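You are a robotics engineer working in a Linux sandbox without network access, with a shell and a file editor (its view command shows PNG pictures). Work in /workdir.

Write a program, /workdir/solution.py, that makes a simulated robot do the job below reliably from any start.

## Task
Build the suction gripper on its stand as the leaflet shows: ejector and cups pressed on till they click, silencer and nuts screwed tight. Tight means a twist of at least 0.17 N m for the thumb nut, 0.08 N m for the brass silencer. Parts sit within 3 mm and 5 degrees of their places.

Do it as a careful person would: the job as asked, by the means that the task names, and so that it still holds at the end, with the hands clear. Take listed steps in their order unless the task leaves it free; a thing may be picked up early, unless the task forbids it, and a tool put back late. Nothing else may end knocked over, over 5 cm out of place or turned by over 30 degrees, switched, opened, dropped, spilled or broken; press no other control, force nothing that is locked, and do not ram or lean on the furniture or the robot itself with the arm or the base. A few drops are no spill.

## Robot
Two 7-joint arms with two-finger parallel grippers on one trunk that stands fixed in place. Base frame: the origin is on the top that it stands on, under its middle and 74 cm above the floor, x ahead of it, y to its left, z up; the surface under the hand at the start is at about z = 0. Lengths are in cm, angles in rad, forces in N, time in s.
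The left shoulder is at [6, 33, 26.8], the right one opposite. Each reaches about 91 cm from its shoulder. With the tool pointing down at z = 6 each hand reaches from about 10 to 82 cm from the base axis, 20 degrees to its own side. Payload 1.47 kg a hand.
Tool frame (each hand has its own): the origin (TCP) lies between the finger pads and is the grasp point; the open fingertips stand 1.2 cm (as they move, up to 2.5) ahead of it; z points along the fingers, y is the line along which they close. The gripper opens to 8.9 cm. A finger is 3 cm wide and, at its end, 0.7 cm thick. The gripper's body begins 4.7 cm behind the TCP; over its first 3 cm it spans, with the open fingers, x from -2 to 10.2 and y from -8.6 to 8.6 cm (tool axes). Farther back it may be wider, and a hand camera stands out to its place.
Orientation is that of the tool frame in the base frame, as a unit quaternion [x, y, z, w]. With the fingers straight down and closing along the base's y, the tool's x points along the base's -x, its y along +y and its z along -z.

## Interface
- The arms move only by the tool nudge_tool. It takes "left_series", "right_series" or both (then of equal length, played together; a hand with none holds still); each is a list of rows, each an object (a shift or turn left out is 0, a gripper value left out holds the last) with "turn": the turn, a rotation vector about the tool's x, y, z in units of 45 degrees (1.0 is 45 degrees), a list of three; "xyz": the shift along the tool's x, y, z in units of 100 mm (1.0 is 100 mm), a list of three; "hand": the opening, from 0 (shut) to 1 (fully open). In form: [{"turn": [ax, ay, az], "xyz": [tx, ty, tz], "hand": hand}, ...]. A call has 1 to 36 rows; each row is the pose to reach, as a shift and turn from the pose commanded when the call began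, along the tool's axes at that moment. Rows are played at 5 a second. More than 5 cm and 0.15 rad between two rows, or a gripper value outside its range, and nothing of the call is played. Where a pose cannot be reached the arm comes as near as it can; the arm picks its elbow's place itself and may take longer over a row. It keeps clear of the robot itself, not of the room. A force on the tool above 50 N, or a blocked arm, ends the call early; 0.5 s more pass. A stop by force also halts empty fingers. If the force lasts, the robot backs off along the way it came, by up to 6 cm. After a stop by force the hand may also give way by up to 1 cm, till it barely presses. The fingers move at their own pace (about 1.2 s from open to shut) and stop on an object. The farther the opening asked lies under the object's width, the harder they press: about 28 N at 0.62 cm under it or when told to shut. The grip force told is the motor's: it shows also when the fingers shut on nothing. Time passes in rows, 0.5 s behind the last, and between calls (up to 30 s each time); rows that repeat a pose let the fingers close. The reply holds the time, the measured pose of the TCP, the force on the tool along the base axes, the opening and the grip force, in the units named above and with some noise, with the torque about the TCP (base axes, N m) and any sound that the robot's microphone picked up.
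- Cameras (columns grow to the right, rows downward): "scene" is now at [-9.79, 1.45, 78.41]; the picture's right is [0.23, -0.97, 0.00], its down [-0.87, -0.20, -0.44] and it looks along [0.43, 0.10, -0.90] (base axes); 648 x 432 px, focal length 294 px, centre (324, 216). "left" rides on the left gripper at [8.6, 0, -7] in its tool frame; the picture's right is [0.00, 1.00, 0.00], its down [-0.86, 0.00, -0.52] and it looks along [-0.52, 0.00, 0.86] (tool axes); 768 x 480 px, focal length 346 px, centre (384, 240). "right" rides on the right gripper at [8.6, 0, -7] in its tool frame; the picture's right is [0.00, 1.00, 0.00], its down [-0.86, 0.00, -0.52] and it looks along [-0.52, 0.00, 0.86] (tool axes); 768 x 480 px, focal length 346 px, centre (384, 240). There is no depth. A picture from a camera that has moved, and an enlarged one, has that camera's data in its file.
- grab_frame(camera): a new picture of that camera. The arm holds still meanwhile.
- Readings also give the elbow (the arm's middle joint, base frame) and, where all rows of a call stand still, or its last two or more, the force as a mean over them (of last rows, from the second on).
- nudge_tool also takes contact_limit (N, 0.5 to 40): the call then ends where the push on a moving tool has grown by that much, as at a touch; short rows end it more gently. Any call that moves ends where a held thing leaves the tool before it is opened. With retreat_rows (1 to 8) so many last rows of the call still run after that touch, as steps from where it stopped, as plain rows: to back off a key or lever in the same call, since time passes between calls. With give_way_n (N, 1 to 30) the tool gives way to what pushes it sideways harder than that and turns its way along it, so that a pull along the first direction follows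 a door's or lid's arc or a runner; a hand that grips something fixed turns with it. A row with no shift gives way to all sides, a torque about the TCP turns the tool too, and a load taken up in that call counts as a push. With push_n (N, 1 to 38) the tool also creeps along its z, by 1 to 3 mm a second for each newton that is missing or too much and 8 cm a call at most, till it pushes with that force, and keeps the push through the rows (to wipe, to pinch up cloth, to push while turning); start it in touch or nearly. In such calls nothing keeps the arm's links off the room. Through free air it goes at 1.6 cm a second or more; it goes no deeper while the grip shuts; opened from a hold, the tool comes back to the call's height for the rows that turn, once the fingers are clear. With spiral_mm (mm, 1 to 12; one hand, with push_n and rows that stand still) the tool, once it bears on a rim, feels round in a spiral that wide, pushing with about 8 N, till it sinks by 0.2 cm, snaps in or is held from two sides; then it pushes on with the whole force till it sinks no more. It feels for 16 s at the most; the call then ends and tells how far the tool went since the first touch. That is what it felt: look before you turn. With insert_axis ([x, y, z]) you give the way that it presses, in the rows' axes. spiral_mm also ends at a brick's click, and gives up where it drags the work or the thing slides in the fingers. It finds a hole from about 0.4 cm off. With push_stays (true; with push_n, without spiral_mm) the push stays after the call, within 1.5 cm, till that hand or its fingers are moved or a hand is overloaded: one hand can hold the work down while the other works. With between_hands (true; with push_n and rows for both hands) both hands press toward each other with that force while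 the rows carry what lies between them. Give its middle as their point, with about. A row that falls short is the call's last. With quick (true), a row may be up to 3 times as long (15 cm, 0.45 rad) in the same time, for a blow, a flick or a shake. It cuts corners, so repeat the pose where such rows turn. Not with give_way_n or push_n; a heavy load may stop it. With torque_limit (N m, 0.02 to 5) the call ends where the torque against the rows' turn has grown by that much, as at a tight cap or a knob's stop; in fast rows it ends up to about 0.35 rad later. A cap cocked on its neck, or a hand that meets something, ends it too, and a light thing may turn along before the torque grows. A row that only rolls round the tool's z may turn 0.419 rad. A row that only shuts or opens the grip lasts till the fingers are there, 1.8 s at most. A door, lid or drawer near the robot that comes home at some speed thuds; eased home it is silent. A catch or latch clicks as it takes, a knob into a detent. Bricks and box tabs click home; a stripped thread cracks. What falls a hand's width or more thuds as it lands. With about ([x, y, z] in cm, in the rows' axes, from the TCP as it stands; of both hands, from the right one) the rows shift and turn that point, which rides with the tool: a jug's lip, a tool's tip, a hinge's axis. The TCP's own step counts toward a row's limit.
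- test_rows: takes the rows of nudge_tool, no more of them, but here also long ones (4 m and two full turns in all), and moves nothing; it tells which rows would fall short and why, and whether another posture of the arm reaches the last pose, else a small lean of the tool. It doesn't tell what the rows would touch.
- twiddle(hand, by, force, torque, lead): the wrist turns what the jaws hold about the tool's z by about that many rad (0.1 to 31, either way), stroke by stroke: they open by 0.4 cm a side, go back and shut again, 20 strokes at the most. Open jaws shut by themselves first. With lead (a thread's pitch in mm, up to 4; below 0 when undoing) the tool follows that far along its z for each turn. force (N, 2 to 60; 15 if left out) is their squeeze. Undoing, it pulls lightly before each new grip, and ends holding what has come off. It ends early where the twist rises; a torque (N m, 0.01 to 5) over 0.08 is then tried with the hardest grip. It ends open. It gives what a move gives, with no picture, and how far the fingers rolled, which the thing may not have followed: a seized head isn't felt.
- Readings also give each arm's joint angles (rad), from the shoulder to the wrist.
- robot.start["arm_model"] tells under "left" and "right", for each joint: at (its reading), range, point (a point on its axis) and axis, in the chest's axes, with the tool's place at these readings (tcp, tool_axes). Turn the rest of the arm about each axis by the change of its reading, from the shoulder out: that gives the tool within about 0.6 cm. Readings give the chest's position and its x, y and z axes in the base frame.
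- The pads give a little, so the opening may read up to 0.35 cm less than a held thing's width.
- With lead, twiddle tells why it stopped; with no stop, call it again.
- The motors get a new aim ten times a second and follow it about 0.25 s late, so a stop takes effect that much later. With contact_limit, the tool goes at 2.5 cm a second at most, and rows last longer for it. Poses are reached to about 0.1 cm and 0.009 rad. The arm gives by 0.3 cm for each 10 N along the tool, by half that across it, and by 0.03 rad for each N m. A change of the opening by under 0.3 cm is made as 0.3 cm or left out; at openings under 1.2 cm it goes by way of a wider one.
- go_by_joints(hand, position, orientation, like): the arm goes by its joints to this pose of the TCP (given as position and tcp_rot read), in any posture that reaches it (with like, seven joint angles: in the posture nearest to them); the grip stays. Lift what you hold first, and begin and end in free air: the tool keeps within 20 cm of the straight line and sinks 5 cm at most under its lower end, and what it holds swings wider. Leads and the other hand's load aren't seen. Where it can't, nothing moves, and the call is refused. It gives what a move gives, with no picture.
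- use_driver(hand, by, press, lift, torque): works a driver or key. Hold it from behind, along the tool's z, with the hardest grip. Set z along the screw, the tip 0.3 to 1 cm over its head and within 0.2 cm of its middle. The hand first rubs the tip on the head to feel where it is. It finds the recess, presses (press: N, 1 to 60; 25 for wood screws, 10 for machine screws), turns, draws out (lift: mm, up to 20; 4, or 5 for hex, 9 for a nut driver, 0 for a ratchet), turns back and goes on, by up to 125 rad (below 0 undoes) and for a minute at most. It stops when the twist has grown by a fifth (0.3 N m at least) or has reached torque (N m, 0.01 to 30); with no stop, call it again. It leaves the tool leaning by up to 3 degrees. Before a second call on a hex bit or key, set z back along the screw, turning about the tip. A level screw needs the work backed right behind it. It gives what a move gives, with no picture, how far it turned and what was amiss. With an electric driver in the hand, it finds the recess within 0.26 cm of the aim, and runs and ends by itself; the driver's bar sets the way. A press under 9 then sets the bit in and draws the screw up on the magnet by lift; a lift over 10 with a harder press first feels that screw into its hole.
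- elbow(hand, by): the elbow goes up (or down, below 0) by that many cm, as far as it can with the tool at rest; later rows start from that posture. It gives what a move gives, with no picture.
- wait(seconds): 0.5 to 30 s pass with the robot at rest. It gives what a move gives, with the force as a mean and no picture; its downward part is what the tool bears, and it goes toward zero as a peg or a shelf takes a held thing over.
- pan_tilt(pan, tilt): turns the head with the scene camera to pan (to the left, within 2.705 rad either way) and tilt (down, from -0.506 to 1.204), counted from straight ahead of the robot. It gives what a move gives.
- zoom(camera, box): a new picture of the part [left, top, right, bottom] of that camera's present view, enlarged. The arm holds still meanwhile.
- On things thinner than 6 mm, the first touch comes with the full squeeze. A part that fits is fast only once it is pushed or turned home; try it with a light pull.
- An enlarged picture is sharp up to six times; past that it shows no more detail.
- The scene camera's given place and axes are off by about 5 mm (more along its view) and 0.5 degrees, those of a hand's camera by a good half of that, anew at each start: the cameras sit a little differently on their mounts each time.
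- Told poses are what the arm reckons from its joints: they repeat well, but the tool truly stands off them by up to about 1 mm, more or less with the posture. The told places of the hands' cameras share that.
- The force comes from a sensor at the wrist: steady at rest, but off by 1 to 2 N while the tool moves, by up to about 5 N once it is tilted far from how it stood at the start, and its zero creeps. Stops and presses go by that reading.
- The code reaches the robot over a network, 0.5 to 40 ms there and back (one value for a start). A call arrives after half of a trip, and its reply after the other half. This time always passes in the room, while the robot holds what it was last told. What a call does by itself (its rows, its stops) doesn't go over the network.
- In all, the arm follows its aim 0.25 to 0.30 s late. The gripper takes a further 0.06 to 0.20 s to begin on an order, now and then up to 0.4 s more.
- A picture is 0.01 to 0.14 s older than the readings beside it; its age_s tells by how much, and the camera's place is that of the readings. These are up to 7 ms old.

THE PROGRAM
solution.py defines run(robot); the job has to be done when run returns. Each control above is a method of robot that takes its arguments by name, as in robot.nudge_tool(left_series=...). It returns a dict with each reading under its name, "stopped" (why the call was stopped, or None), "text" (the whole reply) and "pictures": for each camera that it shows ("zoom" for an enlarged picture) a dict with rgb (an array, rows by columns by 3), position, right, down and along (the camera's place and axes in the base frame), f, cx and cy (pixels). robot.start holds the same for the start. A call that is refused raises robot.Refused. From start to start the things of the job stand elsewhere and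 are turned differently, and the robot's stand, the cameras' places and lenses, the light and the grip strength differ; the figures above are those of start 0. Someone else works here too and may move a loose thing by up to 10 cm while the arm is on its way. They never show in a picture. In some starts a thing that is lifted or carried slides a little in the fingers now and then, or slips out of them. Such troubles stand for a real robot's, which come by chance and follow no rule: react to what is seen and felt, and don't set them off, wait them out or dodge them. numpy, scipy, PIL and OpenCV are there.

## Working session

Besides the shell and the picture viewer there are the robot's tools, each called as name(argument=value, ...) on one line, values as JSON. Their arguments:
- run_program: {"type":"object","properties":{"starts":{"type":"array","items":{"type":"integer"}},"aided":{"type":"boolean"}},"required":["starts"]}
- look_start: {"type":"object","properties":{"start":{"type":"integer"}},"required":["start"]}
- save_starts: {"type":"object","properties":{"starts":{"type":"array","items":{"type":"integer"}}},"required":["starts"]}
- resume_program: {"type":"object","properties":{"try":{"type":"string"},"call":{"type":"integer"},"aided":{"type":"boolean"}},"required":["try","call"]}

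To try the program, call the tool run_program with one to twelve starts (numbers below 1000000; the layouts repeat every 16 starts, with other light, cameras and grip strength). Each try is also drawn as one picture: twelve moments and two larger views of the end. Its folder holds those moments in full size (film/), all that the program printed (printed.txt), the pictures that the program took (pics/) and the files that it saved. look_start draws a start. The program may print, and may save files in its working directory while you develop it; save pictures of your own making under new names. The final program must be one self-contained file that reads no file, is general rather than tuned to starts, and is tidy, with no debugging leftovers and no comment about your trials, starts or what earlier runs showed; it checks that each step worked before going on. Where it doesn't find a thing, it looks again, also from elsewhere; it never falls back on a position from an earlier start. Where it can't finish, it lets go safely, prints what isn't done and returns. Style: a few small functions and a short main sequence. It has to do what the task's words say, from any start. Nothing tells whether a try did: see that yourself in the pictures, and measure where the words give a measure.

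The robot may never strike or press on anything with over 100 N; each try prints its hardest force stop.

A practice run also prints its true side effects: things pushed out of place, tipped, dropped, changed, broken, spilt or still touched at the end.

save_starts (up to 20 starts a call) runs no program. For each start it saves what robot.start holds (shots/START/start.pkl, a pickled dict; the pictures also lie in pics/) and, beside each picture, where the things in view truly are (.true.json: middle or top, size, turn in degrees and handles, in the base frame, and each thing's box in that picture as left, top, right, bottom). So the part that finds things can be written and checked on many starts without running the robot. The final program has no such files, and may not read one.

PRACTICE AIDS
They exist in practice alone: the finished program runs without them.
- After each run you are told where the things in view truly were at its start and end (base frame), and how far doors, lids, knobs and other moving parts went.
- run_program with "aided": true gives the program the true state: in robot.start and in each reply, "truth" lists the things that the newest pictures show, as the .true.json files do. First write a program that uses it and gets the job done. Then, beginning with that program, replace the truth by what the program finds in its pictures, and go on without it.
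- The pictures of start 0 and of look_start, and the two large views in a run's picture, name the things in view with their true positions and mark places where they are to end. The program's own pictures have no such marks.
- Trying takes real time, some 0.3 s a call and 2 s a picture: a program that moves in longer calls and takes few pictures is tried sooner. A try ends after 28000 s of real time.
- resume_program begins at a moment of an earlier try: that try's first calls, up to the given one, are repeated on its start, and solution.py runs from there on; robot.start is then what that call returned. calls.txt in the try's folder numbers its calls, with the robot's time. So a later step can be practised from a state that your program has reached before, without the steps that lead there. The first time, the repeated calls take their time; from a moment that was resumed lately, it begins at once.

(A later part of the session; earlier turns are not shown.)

run_program(starts=[122,123,124,125,126,127,128,129,130,131,134,137])

```text
start 122: the program ran to its end; ended at 1246 s after 328 calls; force stops 0; side effects: none; picture: runs/042_start122/film.png
truly, at the start (base frame, cm): cup arm middle [30.7, 13.1, 2.6], turned -116.0 degrees; cup arm middle [14.9, 9.7, 2.6], turned -43.0 degrees; thumb nut middle [45.4, 13.9, 0.8], turned 89.0 degrees; suction cup middle [34.5, 5.7, 2.1], turned -38.0 degrees; suction cup middle [43.4, 7.5, 1.1], turned 124.0 degrees; thumb nut middle [43.7, 21.3, 0.8], turned -119.0 degrees; suction cup middle [12.4, -10.2, 1.1], turned -125.0 degrees; suction cup middle [25.5, -4.0, 2.1], turned -60.0 degrees; vacuum ejector middle [51.8, -27.5, 1.1], turned 94.0 degrees; brass silencer middle [48.1, -3.6,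 0.8], turned -87.0 degrees; cup holder middle [32.0, -22.5, 0.7], turned -90.0 degrees; leaflet middle [62.8, -0.2, 13.3], turned -88.0 degrees
truly, at the end (base frame, cm): cup arm middle [30.1, 6.4, 8.7], turned -90.0 degrees; cup arm middle [30.0, -6.4, 8.7], turned 90.0 degrees; thumb nut middle [30.0, 6.4, 8.3], turned -34.0 degrees; suction cup middle [25.0, -6.4, 11.7], turned -54.0 degrees; suction cup middle [35.1, 6.4, 11.7], turned 110.0 degrees; thumb nut middle [30.0, -6.4, 8.3], turned -164.0 degrees; suction cup middle [25.1, 6.4, 11.7], turned -81.0 degrees; suction cup middle [35.0, -6.4, 11.7], turned 27.0 degrees; vacuum ejector middle [30.0, 0.0, 7.6], turned -90.0 degrees; brass silencer middle [31.3, 0.0, 9.7], turned 54.0 degrees
Setback: the fingers missed the ejector.
Setback: the silencer slipped out of the fingers.
Setback: the thumb nut slipped out of the fingers.
The suction gripper is built.

start 123: the program ran to its end; ended at 1172 s after 315 calls; force stops 0; side effects: none; picture: runs/042_start123/film.png
truly, at the start (base frame, cm): cup arm middle [32.3, 8.0, 2.6], turned 121.0 degrees; cup arm middle [22.9, -10.3, 2.6], turned -167.0 degrees; thumb nut middle [26.6, 17.5, 0.8], turned -158.0 degrees; suction cup middle [23.2, -31.4, 1.1], turned 116.0 degrees; suction cup middle [41.0, -9.5, 1.1], turned -49.0 degrees; thumb nut middle [18.6, 12.9, 0.8], turned -150.0 degrees; suction cup middle [13.7, 2.8, 1.1], turned -32.0 degrees; suction cup middle [30.8, -23.2, 1.9], turned 7.0 degrees; vacuum ejector middle [35.3, -40.8, 1.2], turned -56.0 degrees; brass silencer middle [39.1, -14.7, 0.8], turned -71.0 degrees; leaflet middle [55.8, 7.1, 13.3], turned -85.0 degrees; cup holder middle [35.4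, -29.8, 0.7], turned -72.0 degrees
truly, at the end (base frame, cm): cup arm middle [30.0, 1.4, 8.7], turned 90.0 degrees; cup arm middle [30.0, -11.4, 8.7], turned -90.0 degrees; thumb nut middle [30.0, -11.4, 8.3], turned -131.0 degrees; suction cup middle [25.0, -11.4, 11.7], turned 154.0 degrees; suction cup middle [35.0, 1.4, 11.7], turned -77.0 degrees; thumb nut middle [30.0, 1.4, 8.3], turned 167.0 degrees; suction cup middle [25.0, 1.4, 11.7], turned -18.0 degrees; suction cup middle [35.0, -11.4, 11.7], turned 7.0 degrees; vacuum ejector middle [30.0, -5.0, 7.6], turned -90.0 degrees; brass silencer middle [31.3, -5.0, 9.7], turned -67.0 degrees
Setback: the fingers missed the thumb nut.
The suction gripper is built.

start 124: the program ran to its end; ended at 1062 s after 264 calls; force stops 0; side effects: none; picture: runs/042_start124/film.png
truly, at the start (base frame, cm): cup arm middle [20.9, 8.8, 2.6], turned -11.0 degrees; cup arm middle [49.9, 33.6, 2.6], turned 75.0 degrees; thumb nut middle [40.3, 30.2, 0.8], turned -157.0 degrees; suction cup middle [29.7, -5.8, 1.1], turned -120.0 degrees; suction cup middle [33.0, 16.7, 1.1], turned -9.0 degrees; thumb nut middle [34.3, 29.1, 0.8], turned -60.0 degrees; suction cup middle [26.4, -26.7, 1.1], turned -84.0 degrees; suction cup middle [50.3, -26.2, 1.1], turned -26.0 degrees; vacuum ejector middle [20.8, -15.5, 1.1], turned 124.0 degrees; brass silencer middle [47.5, 0.4, 0.8], turned -149.0 degrees; cup holder middle [37.0, -17.5, 0.7], turned -90.0 degrees; leaflet middle [65.8, 4.9, 13.3], turned -86.0 degrees
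truly, at the end (base frame, cm): cup arm middle [35.1, 11.4, 8.7], turned 90.0 degrees; cup arm middle [35.0, -1.4, 8.7], turned 90.0 degrees; thumb nut middle [35.0, -1.4, 8.3], turned 176.0 degrees; suction cup middle [30.1, 11.4, 11.7], turned 44.0 degrees; suction cup middle [40.1, 11.3, 11.7], turned 36.0 degrees; thumb nut middle [35.0, 11.4, 8.3], turned -84.0 degrees; suction cup middle [40.0, -1.5, 11.7], turned -52.0 degrees; suction cup middle [30.0, -1.4, 11.7], turned 18.0 degrees; vacuum ejector middle [35.0, 5.0, 7.6], turned -91.0 degrees; brass silencer middle [36.3, 5.0, 9.7], turned 39.0 degrees
Setback: the fingers missed the thumb nut.
The suction gripper is built.

start 125: the program ran to its end; ended at 1046 s after 276 calls; force stops 0; side effects: none; picture: runs/042_start125/film.png
truly, at the start (base frame, cm): cup arm middle [7.4, 16.2, 2.6], turned -21.0 degrees; cup arm middle [37.6, 40.1, 2.6], turned -70.0 degrees; thumb nut middle [44.4, 11.4, 0.8], turned 45.0 degrees; suction cup middle [40.8, -2.6, 1.1], turned -79.0 degrees; suction cup middle [12.6, -18.6, 1.1], turned 69.0 degrees; thumb nut middle [41.5, 4.0, 0.8], turned -45.0 degrees; suction cup middle [33.7, -10.4, 1.9], turned 143.0 degrees; suction cup middle [20.3, 9.4, 1.1], turned -162.0 degrees; vacuum ejector middle [27.1, -12.4, 1.6], turned -169.0 degrees; brass silencer middle [14.5, -11.5, 0.8], turned 153.0 degrees; leaflet middle [62.8, 19.2, 13.3], turned -84.0 degrees; cup holder middle [38.3, -15.1, 0.7], turned -79.0 degrees
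truly, at the end (base frame, cm): cup arm middle [30.1, 16.4, 8.7], turned -90.0 degrees; cup arm middle [30.0, 3.6, 8.7], turned 90.0 degrees; thumb nut middle [30.0, 3.6, 8.3], turned 62.0 degrees; suction cup middle [25.1, 16.4, 11.7], turned 167.0 degrees; suction cup middle [25.0, 3.6, 11.7], turned 112.0 degrees; thumb nut middle [30.0, 16.4, 8.3], turned -134.0 degrees; suction cup middle [35.0, 3.6, 11.7], turned 112.0 degrees; suction cup middle [35.1, 16.4, 11.7], turned -148.0 degrees; vacuum ejector middle [30.0, 10.0, 7.6], turned -90.0 degrees; brass silencer middle [31.3, 10.0, 9.7], turned 55.0 degrees
Setback: the thumb nut slipped out of the fingers.
Setback: the thumb nut is not on its seat.
The suction gripper is built.

start 126: the program ran to its end; ended at 1138 s after 303 calls; force stops 0; side effects: none; picture: runs/042_start126/film.png
truly, at the start (base frame, cm): cup arm middle [33.9, 23.6, 2.6], turned -87.0 degrees; cup arm middle [38.8, 18.4, 2.6], turned 97.0 degrees; thumb nut middle [22.6, -2.6, 0.8], turned 150.0 degrees; suction cup middle [23.6, -7.6, 1.1], turned 174.0 degrees; suction cup middle [27.7, 6.9, 1.1], turned -131.0 degrees; thumb nut middle [50.5, 4.3, 0.8], turned 59.0 degrees; suction cup middle [41.1, -22.8, 1.9], turned -58.0 degrees; suction cup middle [49.2, -22.4, 1.1], turned -140.0 degrees; vacuum ejector middle [14.3, -10.6, 1.1], turned 168.0 degrees; brass silencer middle [34.5, 7.6, 0.8], turned -41.0 degrees; cup holder middle [36.7, -26.8, 0.7], turned -89.0 degrees; leaflet middle [67.2, -1.1, 13.3], turned -82.0 degrees
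truly, at the end (base frame, cm): cup arm middle [35.1, -11.4, 8.7], turned -90.0 degrees; cup arm middle [34.9, 1.4, 8.7], turned 90.0 degrees; thumb nut middle [35.0, -11.4, 8.3], turned -18.0 degrees; suction cup middle [39.9, 1.4, 11.7], turned -155.0 degrees; suction cup middle [29.9, 1.4, 11.7], turned -176.0 degrees; thumb nut middle [35.0, 1.4, 8.3], turned 141.0 degrees; suction cup middle [40.1, -11.4, 11.7], turned -13.0 degrees; suction cup middle [30.1, -11.4, 11.7], turned -125.0 degrees; vacuum ejector middle [35.0, -5.0, 7.6], turned -90.0 degrees; brass silencer middle [36.3, -5.0, 9.7], turned 37.0 degrees
Setback: the fingers missed the silencer.
Setback: the cup arm slipped out of the fingers.
Setback: the thumb nut slipped out of the fingers.
Setback: the thumb nut is not on its seat.
The suction gripper is built.

start 127: the program ran to its end; ended at 1020 s after 267 calls; force stops 0; side effects: none; picture: runs/042_start127/film.png
truly, at the start (base frame, cm): cup arm middle [39.3, 13.6, 2.6], turned -82.0 degrees; cup arm middle [49.6, 27.9, 2.6], turned -179.0 degrees; thumb nut middle [26.7, 11.3, 0.8], turned 14.0 degrees; suction cup middle [50.3, -9.5, 1.1], turned 25.0 degrees; suction cup middle [49.6, -1.2, 1.1], turned -81.0 degrees; thumb nut middle [44.5, 27.1, 0.8], turned 135.0 degrees; suction cup middle [24.5, -8.9, 1.1], turned 155.0 degrees; suction cup middle [43.1, -6.5, 1.1], turned 128.0 degrees; vacuum ejector middle [46.8, -31.6, 1.5], turned -1.0 degrees; brass silencer middle [34.9, -42.3, 0.8], turned -56.0 degrees; cup holder middle [36.1, -25.1, 0.7], turned -91.0 degrees; leaflet middle [66.3, -2.3, 13.3], turned -93.0 degrees
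truly, at the end (base frame, cm): cup arm middle [35.0, 6.4, 8.8], turned -90.0 degrees; cup arm middle [35.0, -6.4, 8.7], turned -90.0 degrees; thumb nut middle [35.0, 6.4, 8.3], turned -5.0 degrees; suction cup middle [30.0, -6.4, 11.7], turned 40.0 degrees; suction cup middle [40.0, -6.4, 11.7], turned 151.0 degrees; thumb nut middle [35.0, -6.4, 8.3], turned 63.0 degrees; suction cup middle [30.0, 6.3, 11.7], turned -130.0 degrees; suction cup middle [40.0, 6.4, 11.7], turned 144.0 degrees; vacuum ejector middle [35.0, 0.0, 7.6], turned -90.0 degrees; brass silencer middle [36.3, 0.0, 9.7], turned -20.0 degrees
Setback: the fingers missed the suction cup.
The suction gripper is built.

start 128: the program ran to its end; ended at 1131 s after 300 calls; force stops 0; side effects: none; picture: runs/042_start128/film.png
truly, at the start (base frame, cm): cup arm middle [37.7, 8.7, 2.6], turned -132.0 degrees; cup arm middle [24.1, 31.0, 2.6], turned -68.0 degrees; thumb nut middle [33.5, 27.9, 0.8], turned -10.0 degrees; suction cup middle [32.0, -13.0, 1.9], turned -66.0 degrees; suction cup middle [10.5, 15.3, 1.1], turned 26.0 degrees; thumb nut middle [41.3, 31.3, 0.8], turned -90.0 degrees; suction cup middle [28.8, 2.4, 1.1], turned 91.0 degrees; suction cup middle [42.5, -3.6, 1.1], turned -107.0 degrees; vacuum ejector middle [13.1, 5.8, 1.1], turned -116.0 degrees; brass silencer middle [25.0, -22.9, 0.8], turned 144.0 degrees; leaflet middle [57.2, 23.6, 13.3], turned -82.0 degrees; cup holder middle [27.0, -7.5, 0.7], turned -90.0 degrees
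truly, at the end (base frame, cm): cup arm middle [25.0, 21.4, 8.7], turned 90.0 degrees; cup arm middle [25.0, 8.6, 8.7], turned -90.0 degrees; thumb nut middle [25.0, 21.4, 8.3], turned -94.0 degrees; suction cup middle [20.0, 8.6, 11.7], turned -20.0 degrees; suction cup middle [20.0, 21.4, 11.7], turned 12.0 degrees; thumb nut middle [25.0, 8.6, 8.3], turned 167.0 degrees; suction cup middle [30.0, 21.4, 11.7], turned 138.0 degrees; suction cup middle [30.0, 8.6, 11.7], turned -122.0 degrees; vacuum ejector middle [25.0, 15.0, 7.6], turned -90.0 degrees; brass silencer middle [26.3, 15.0, 9.7], turned -6.0 degrees
Setback: the silencer slipped out of the fingers.
Setback: the cup arm slipped out of the fingers.
The suction gripper is built.

start 129: the program ran to its end; ended at 1086 s after 276 calls; force stops 0; side effects: none; picture: runs/042_start129/film.png
truly, at the start (base frame, cm): cup arm middle [43.8, -5.7, 2.6], turned 2.0 degrees; cup arm middle [24.0, 13.3, 2.6], turned -170.0 degrees; thumb nut middle [45.6, 15.1, 0.8], turned 72.0 degrees; suction cup middle [22.2, -6.9, 1.1], turned 110.0 degrees; suction cup middle [43.0, 5.8, 1.1], turned -15.0 degrees; thumb nut middle [40.0, 22.4, 0.8], turned -94.0 degrees; suction cup middle [25.5, -2.5, 1.1], turned -68.0 degrees; suction cup middle [34.7, -36.6, 1.9], turned -120.0 degrees; vacuum ejector middle [47.1, -24.4, 1.1], turned -23.0 degrees; brass silencer middle [29.8, -15.4, 0.8], turned -150.0 degrees; cup holder middle [29.9, -31.5, 0.7], turned -83.0 degrees; leaflet middle [69.6, -1.2, 13.3], turned -90.0 degrees
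truly, at the end (base frame, cm): cup arm middle [35.0, 1.4, 8.7], turned -90.0 degrees; cup arm middle [35.1, -11.4, 8.8], turned -90.0 degrees; thumb nut middle [35.0, 1.4, 8.3], turned 64.0 degrees; suction cup middle [30.0, 1.4, 11.7], turned 137.0 degrees; suction cup middle [40.1, -11.4, 11.7], turned -41.0 degrees; thumb nut middle [35.0, -11.4, 8.3], turned -158.0 degrees; suction cup middle [40.0, 1.4, 11.7], turned 125.0 degrees; suction cup middle [30.1, -11.4, 11.7], turned -75.0 degrees; vacuum ejector middle [35.0, -5.0, 7.6], turned -90.0 degrees; brass silencer middle [36.3, -5.0, 9.7], turned -43.0 degrees
The suction gripper is built.

start 130: the program ran to its end; ended at 977 s after 248 calls; force stops 0; side effects: none; picture: runs/042_start130/film.png
truly, at the start (base frame, cm): cup arm middle [30.8, 26.0, 2.6], turned 70.0 degrees; cup arm middle [31.0, 41.1, 2.6], turned -11.0 degrees; thumb nut middle [12.4, 11.9, 0.8], turned -72.0 degrees; suction cup middle [18.2, 9.3, 1.1], turned -89.0 degrees; suction cup middle [43.9, 15.7, 1.1], turned 29.0 degrees; thumb nut middle [17.4, 22.2, 0.8], turned 91.0 degrees; suction cup middle [11.9, -16.3, 1.9], turned 85.0 degrees; suction cup middle [38.1, 0.5, 1.1], turned -45.0 degrees; vacuum ejector middle [31.2, -29.9, 1.1], turned -80.0 degrees; brass silencer middle [24.7, 12.4, 1.8], turned 41.0 degrees; leaflet middle [61.2, 9.1, 13.3], turned -99.0 degrees; cup holder middle [20.9, -12.7, 0.7], turned -100.0 degrees
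truly, at the end (base frame, cm): cup arm middle [30.1, 16.4, 8.8], turned -90.0 degrees; cup arm middle [29.9, 3.6, 8.7], turned -90.0 degrees; thumb nut middle [30.0, 3.6, 8.3], turned -126.0 degrees; suction cup middle [35.1, 16.4, 11.7], turned -41.0 degrees; suction cup middle [34.9, 3.6, 11.7], turned 16.0 degrees; thumb nut middle [30.0, 16.4, 8.3], turned 11.0 degrees; suction cup middle [24.9, 3.6, 11.7], turned 131.0 degrees; suction cup middle [25.1, 16.4, 11.7], turned -13.0 degrees; vacuum ejector middle [30.0, 10.0, 7.6], turned -90.0 degrees; brass silencer middle [31.3, 10.0, 9.7], turned 58.0 degrees
The suction gripper is built.

start 131: the program ran to its end; ended at 1477 s after 404 calls; force stops 0; side effects: none; picture: runs/042_start131/film.png
truly, at the start (base frame, cm): cup arm middle [14.1, 22.0, 2.6], turned 122.0 degrees; cup arm middle [25.1, 33.8, 2.6], turned 36.0 degrees; thumb nut middle [49.2, 13.3, 0.8], turned -166.0 degrees; suction cup middle [36.3, -22.6, 1.1], turned -118.0 degrees; suction cup middle [42.0, -15.4, 1.9], turned 78.0 degrees; thumb nut middle [49.0, 23.8, 0.8], turned -83.0 degrees; suction cup middle [12.6, -8.3, 1.1], turned -11.0 degrees; suction cup middle [20.1, 6.2, 1.1], turned -87.0 degrees; vacuum ejector middle [35.3, 0.0, 1.9], turned 69.0 degrees; brass silencer middle [42.2, 4.0, 0.8], turned -12.0 degrees; cup holder middle [37.0, -7.5, 0.7], turned -90.0 degrees; leaflet middle [66.9, 22.9, 13.3], turned -98.0 degrees
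truly, at the end (base frame, cm): cup arm middle [34.9, 8.6, 8.7], turned 90.0 degrees; cup arm middle [35.0, 21.4, 8.7], turned -90.0 degrees; thumb nut middle [35.0, 21.4, 8.3], turned -158.0 degrees; suction cup middle [29.9, 8.5, 11.7], turned -72.0 degrees; suction cup middle [39.9, 8.6, 11.7], turned -16.0 degrees; thumb nut middle [35.0, 8.6, 8.3], turned -115.0 degrees; suction cup middle [30.0, 21.4, 11.7], turned -56.0 degrees; suction cup middle [40.0, 21.4, 11.7], turned -27.0 degrees; vacuum ejector middle [35.0, 15.0, 7.6], turned -90.0 degrees; brass silencer middle [36.3, 15.0, 9.7], turned 138.0 degrees
Setback: the silencer slipped out of the fingers.
Setback: the suction cup does not go onto its seat.
Setback: the suction cup sits askew in the fingers.
The suction gripper is built.

start 134: the program ran to its end; ended at 1064 s after 274 calls; force stops 0; side effects: none; picture: runs/042_start134/film.png
truly, at the start (base frame, cm): cup arm middle [21.0, 4.9, 2.6], turned 180.0 degrees; cup arm middle [37.0, 29.0, 2.6], turned -48.0 degrees; thumb nut middle [45.1, 10.5, 0.8], turned -126.0 degrees; suction cup middle [26.1, 17.2, 1.1], turned -129.0 degrees; suction cup middle [44.8, -2.9, 1.1], turned 104.0 degrees; thumb nut middle [40.2, 18.0, 0.8], turned -97.0 degrees; suction cup middle [46.5, 3.2, 1.1], turned 120.0 degrees; suction cup middle [51.5, -12.3, 1.1], turned 54.0 degrees; vacuum ejector middle [51.3, -7.3, 1.1], turned 133.0 degrees; brass silencer middle [39.4, -29.9, 0.8], turned -136.0 degrees; cup holder middle [37.0, -17.5, 0.7], turned -90.0 degrees; leaflet middle [66.3, -2.4, 13.3], turned -91.0 degrees
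truly, at the end (base frame, cm): cup arm middle [35.0, 11.4, 8.7], turned -90.0 degrees; cup arm middle [35.0, -1.4, 8.7], turned -90.0 degrees; thumb nut middle [35.0, 11.4, 8.3], turned -135.0 degrees; suction cup middle [40.0, -1.4, 11.7], turned -137.0 degrees; suction cup middle [30.0, 11.4, 11.7], turned 42.0 degrees; thumb nut middle [35.0, -1.4, 8.3], turned -91.0 degrees; suction cup middle [40.0, 11.4, 11.7], turned 149.0 degrees; suction cup middle [30.0, -1.4, 11.7], turned 40.0 degrees; vacuum ejector middle [35.0, 5.0, 7.6], turned -90.0 degrees; brass silencer middle [36.3, 5.0, 9.7], turned -12.0 degrees
Setback: the fingers missed the suction cup.
The suction gripper is built.

start 137: the program ran to its end; ended at 1022 s after 264 calls; force stops 0; side effects: none; picture: runs/042_start137/film.png
truly, at the start (base frame, cm): cup arm middle [44.5, 12.8, 2.6], turned 148.0 degrees; cup arm middle [31.2, 34.8, 2.6], turned 35.0 degrees; thumb nut middle [51.9, 14.5, 0.8], turned -69.0 degrees; suction cup middle [29.4, -18.1, 1.9], turned 27.0 degrees; suction cup middle [27.4, 22.4, 1.1], turned 86.0 degrees; thumb nut middle [52.5, 30.2, 0.8], turned 43.0 degrees; suction cup middle [24.3, 2.9, 1.1], turned 68.0 degrees; suction cup middle [31.3, -10.1, 1.9], turned -147.0 degrees; vacuum ejector middle [21.8, -24.8, 1.1], turned 147.0 degrees; brass silencer middle [45.0, 0.9, 0.8], turned -65.0 degrees; cup holder middle [37.0, -12.5, 0.7], turned -90.0 degrees; leaflet middle [65.6, 6.6, 13.3], turned -90.0 degrees
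truly, at the end (base frame, cm): cup arm middle [34.9, 16.4, 8.7], turned 90.0 degrees; cup arm middle [35.0, 3.6, 8.8], turned 90.0 degrees; thumb nut middle [35.0, 16.4, 8.3], turned -108.0 degrees; suction cup middle [30.0, 3.6, 11.7], turned 57.0 degrees; suction cup middle [29.9, 16.4, 11.7], turned 39.0 degrees; thumb nut middle [35.0, 3.6, 8.3], turned -58.0 degrees; suction cup middle [39.9, 16.4, 11.7], turned 83.0 degrees; suction cup middle [40.0, 3.6, 11.7], turned -146.0 degrees; vacuum ejector middle [35.0, 10.0, 7.6], turned -90.0 degrees; brass silencer middle [36.3, 10.0, 9.7], turned -11.0 degrees
Setback: the cup arm slipped out of the fingers.
The suction gripper is built.
```

View /workdir/runs/042_start131/film.png

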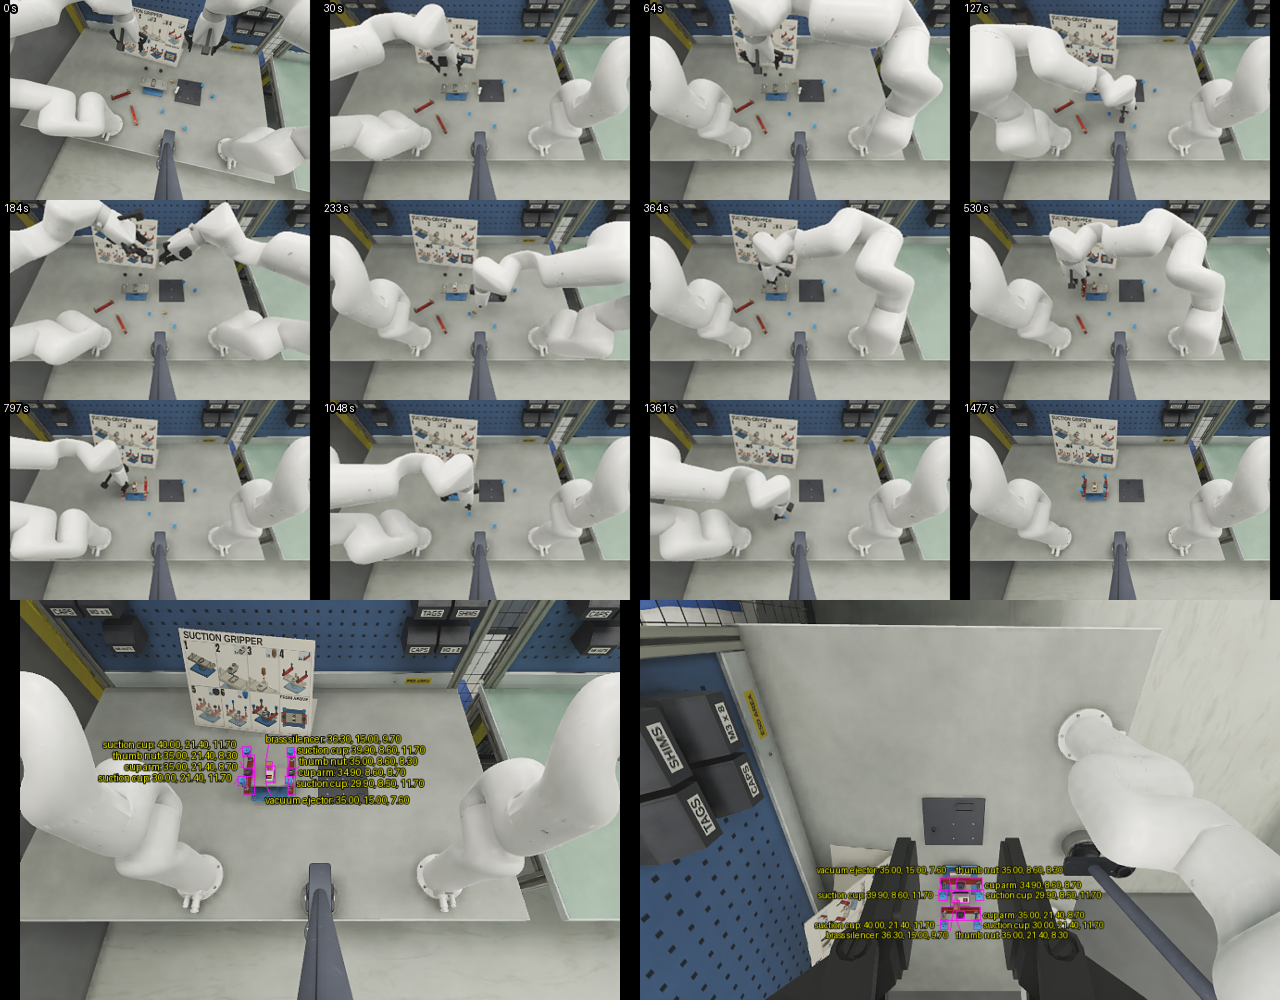

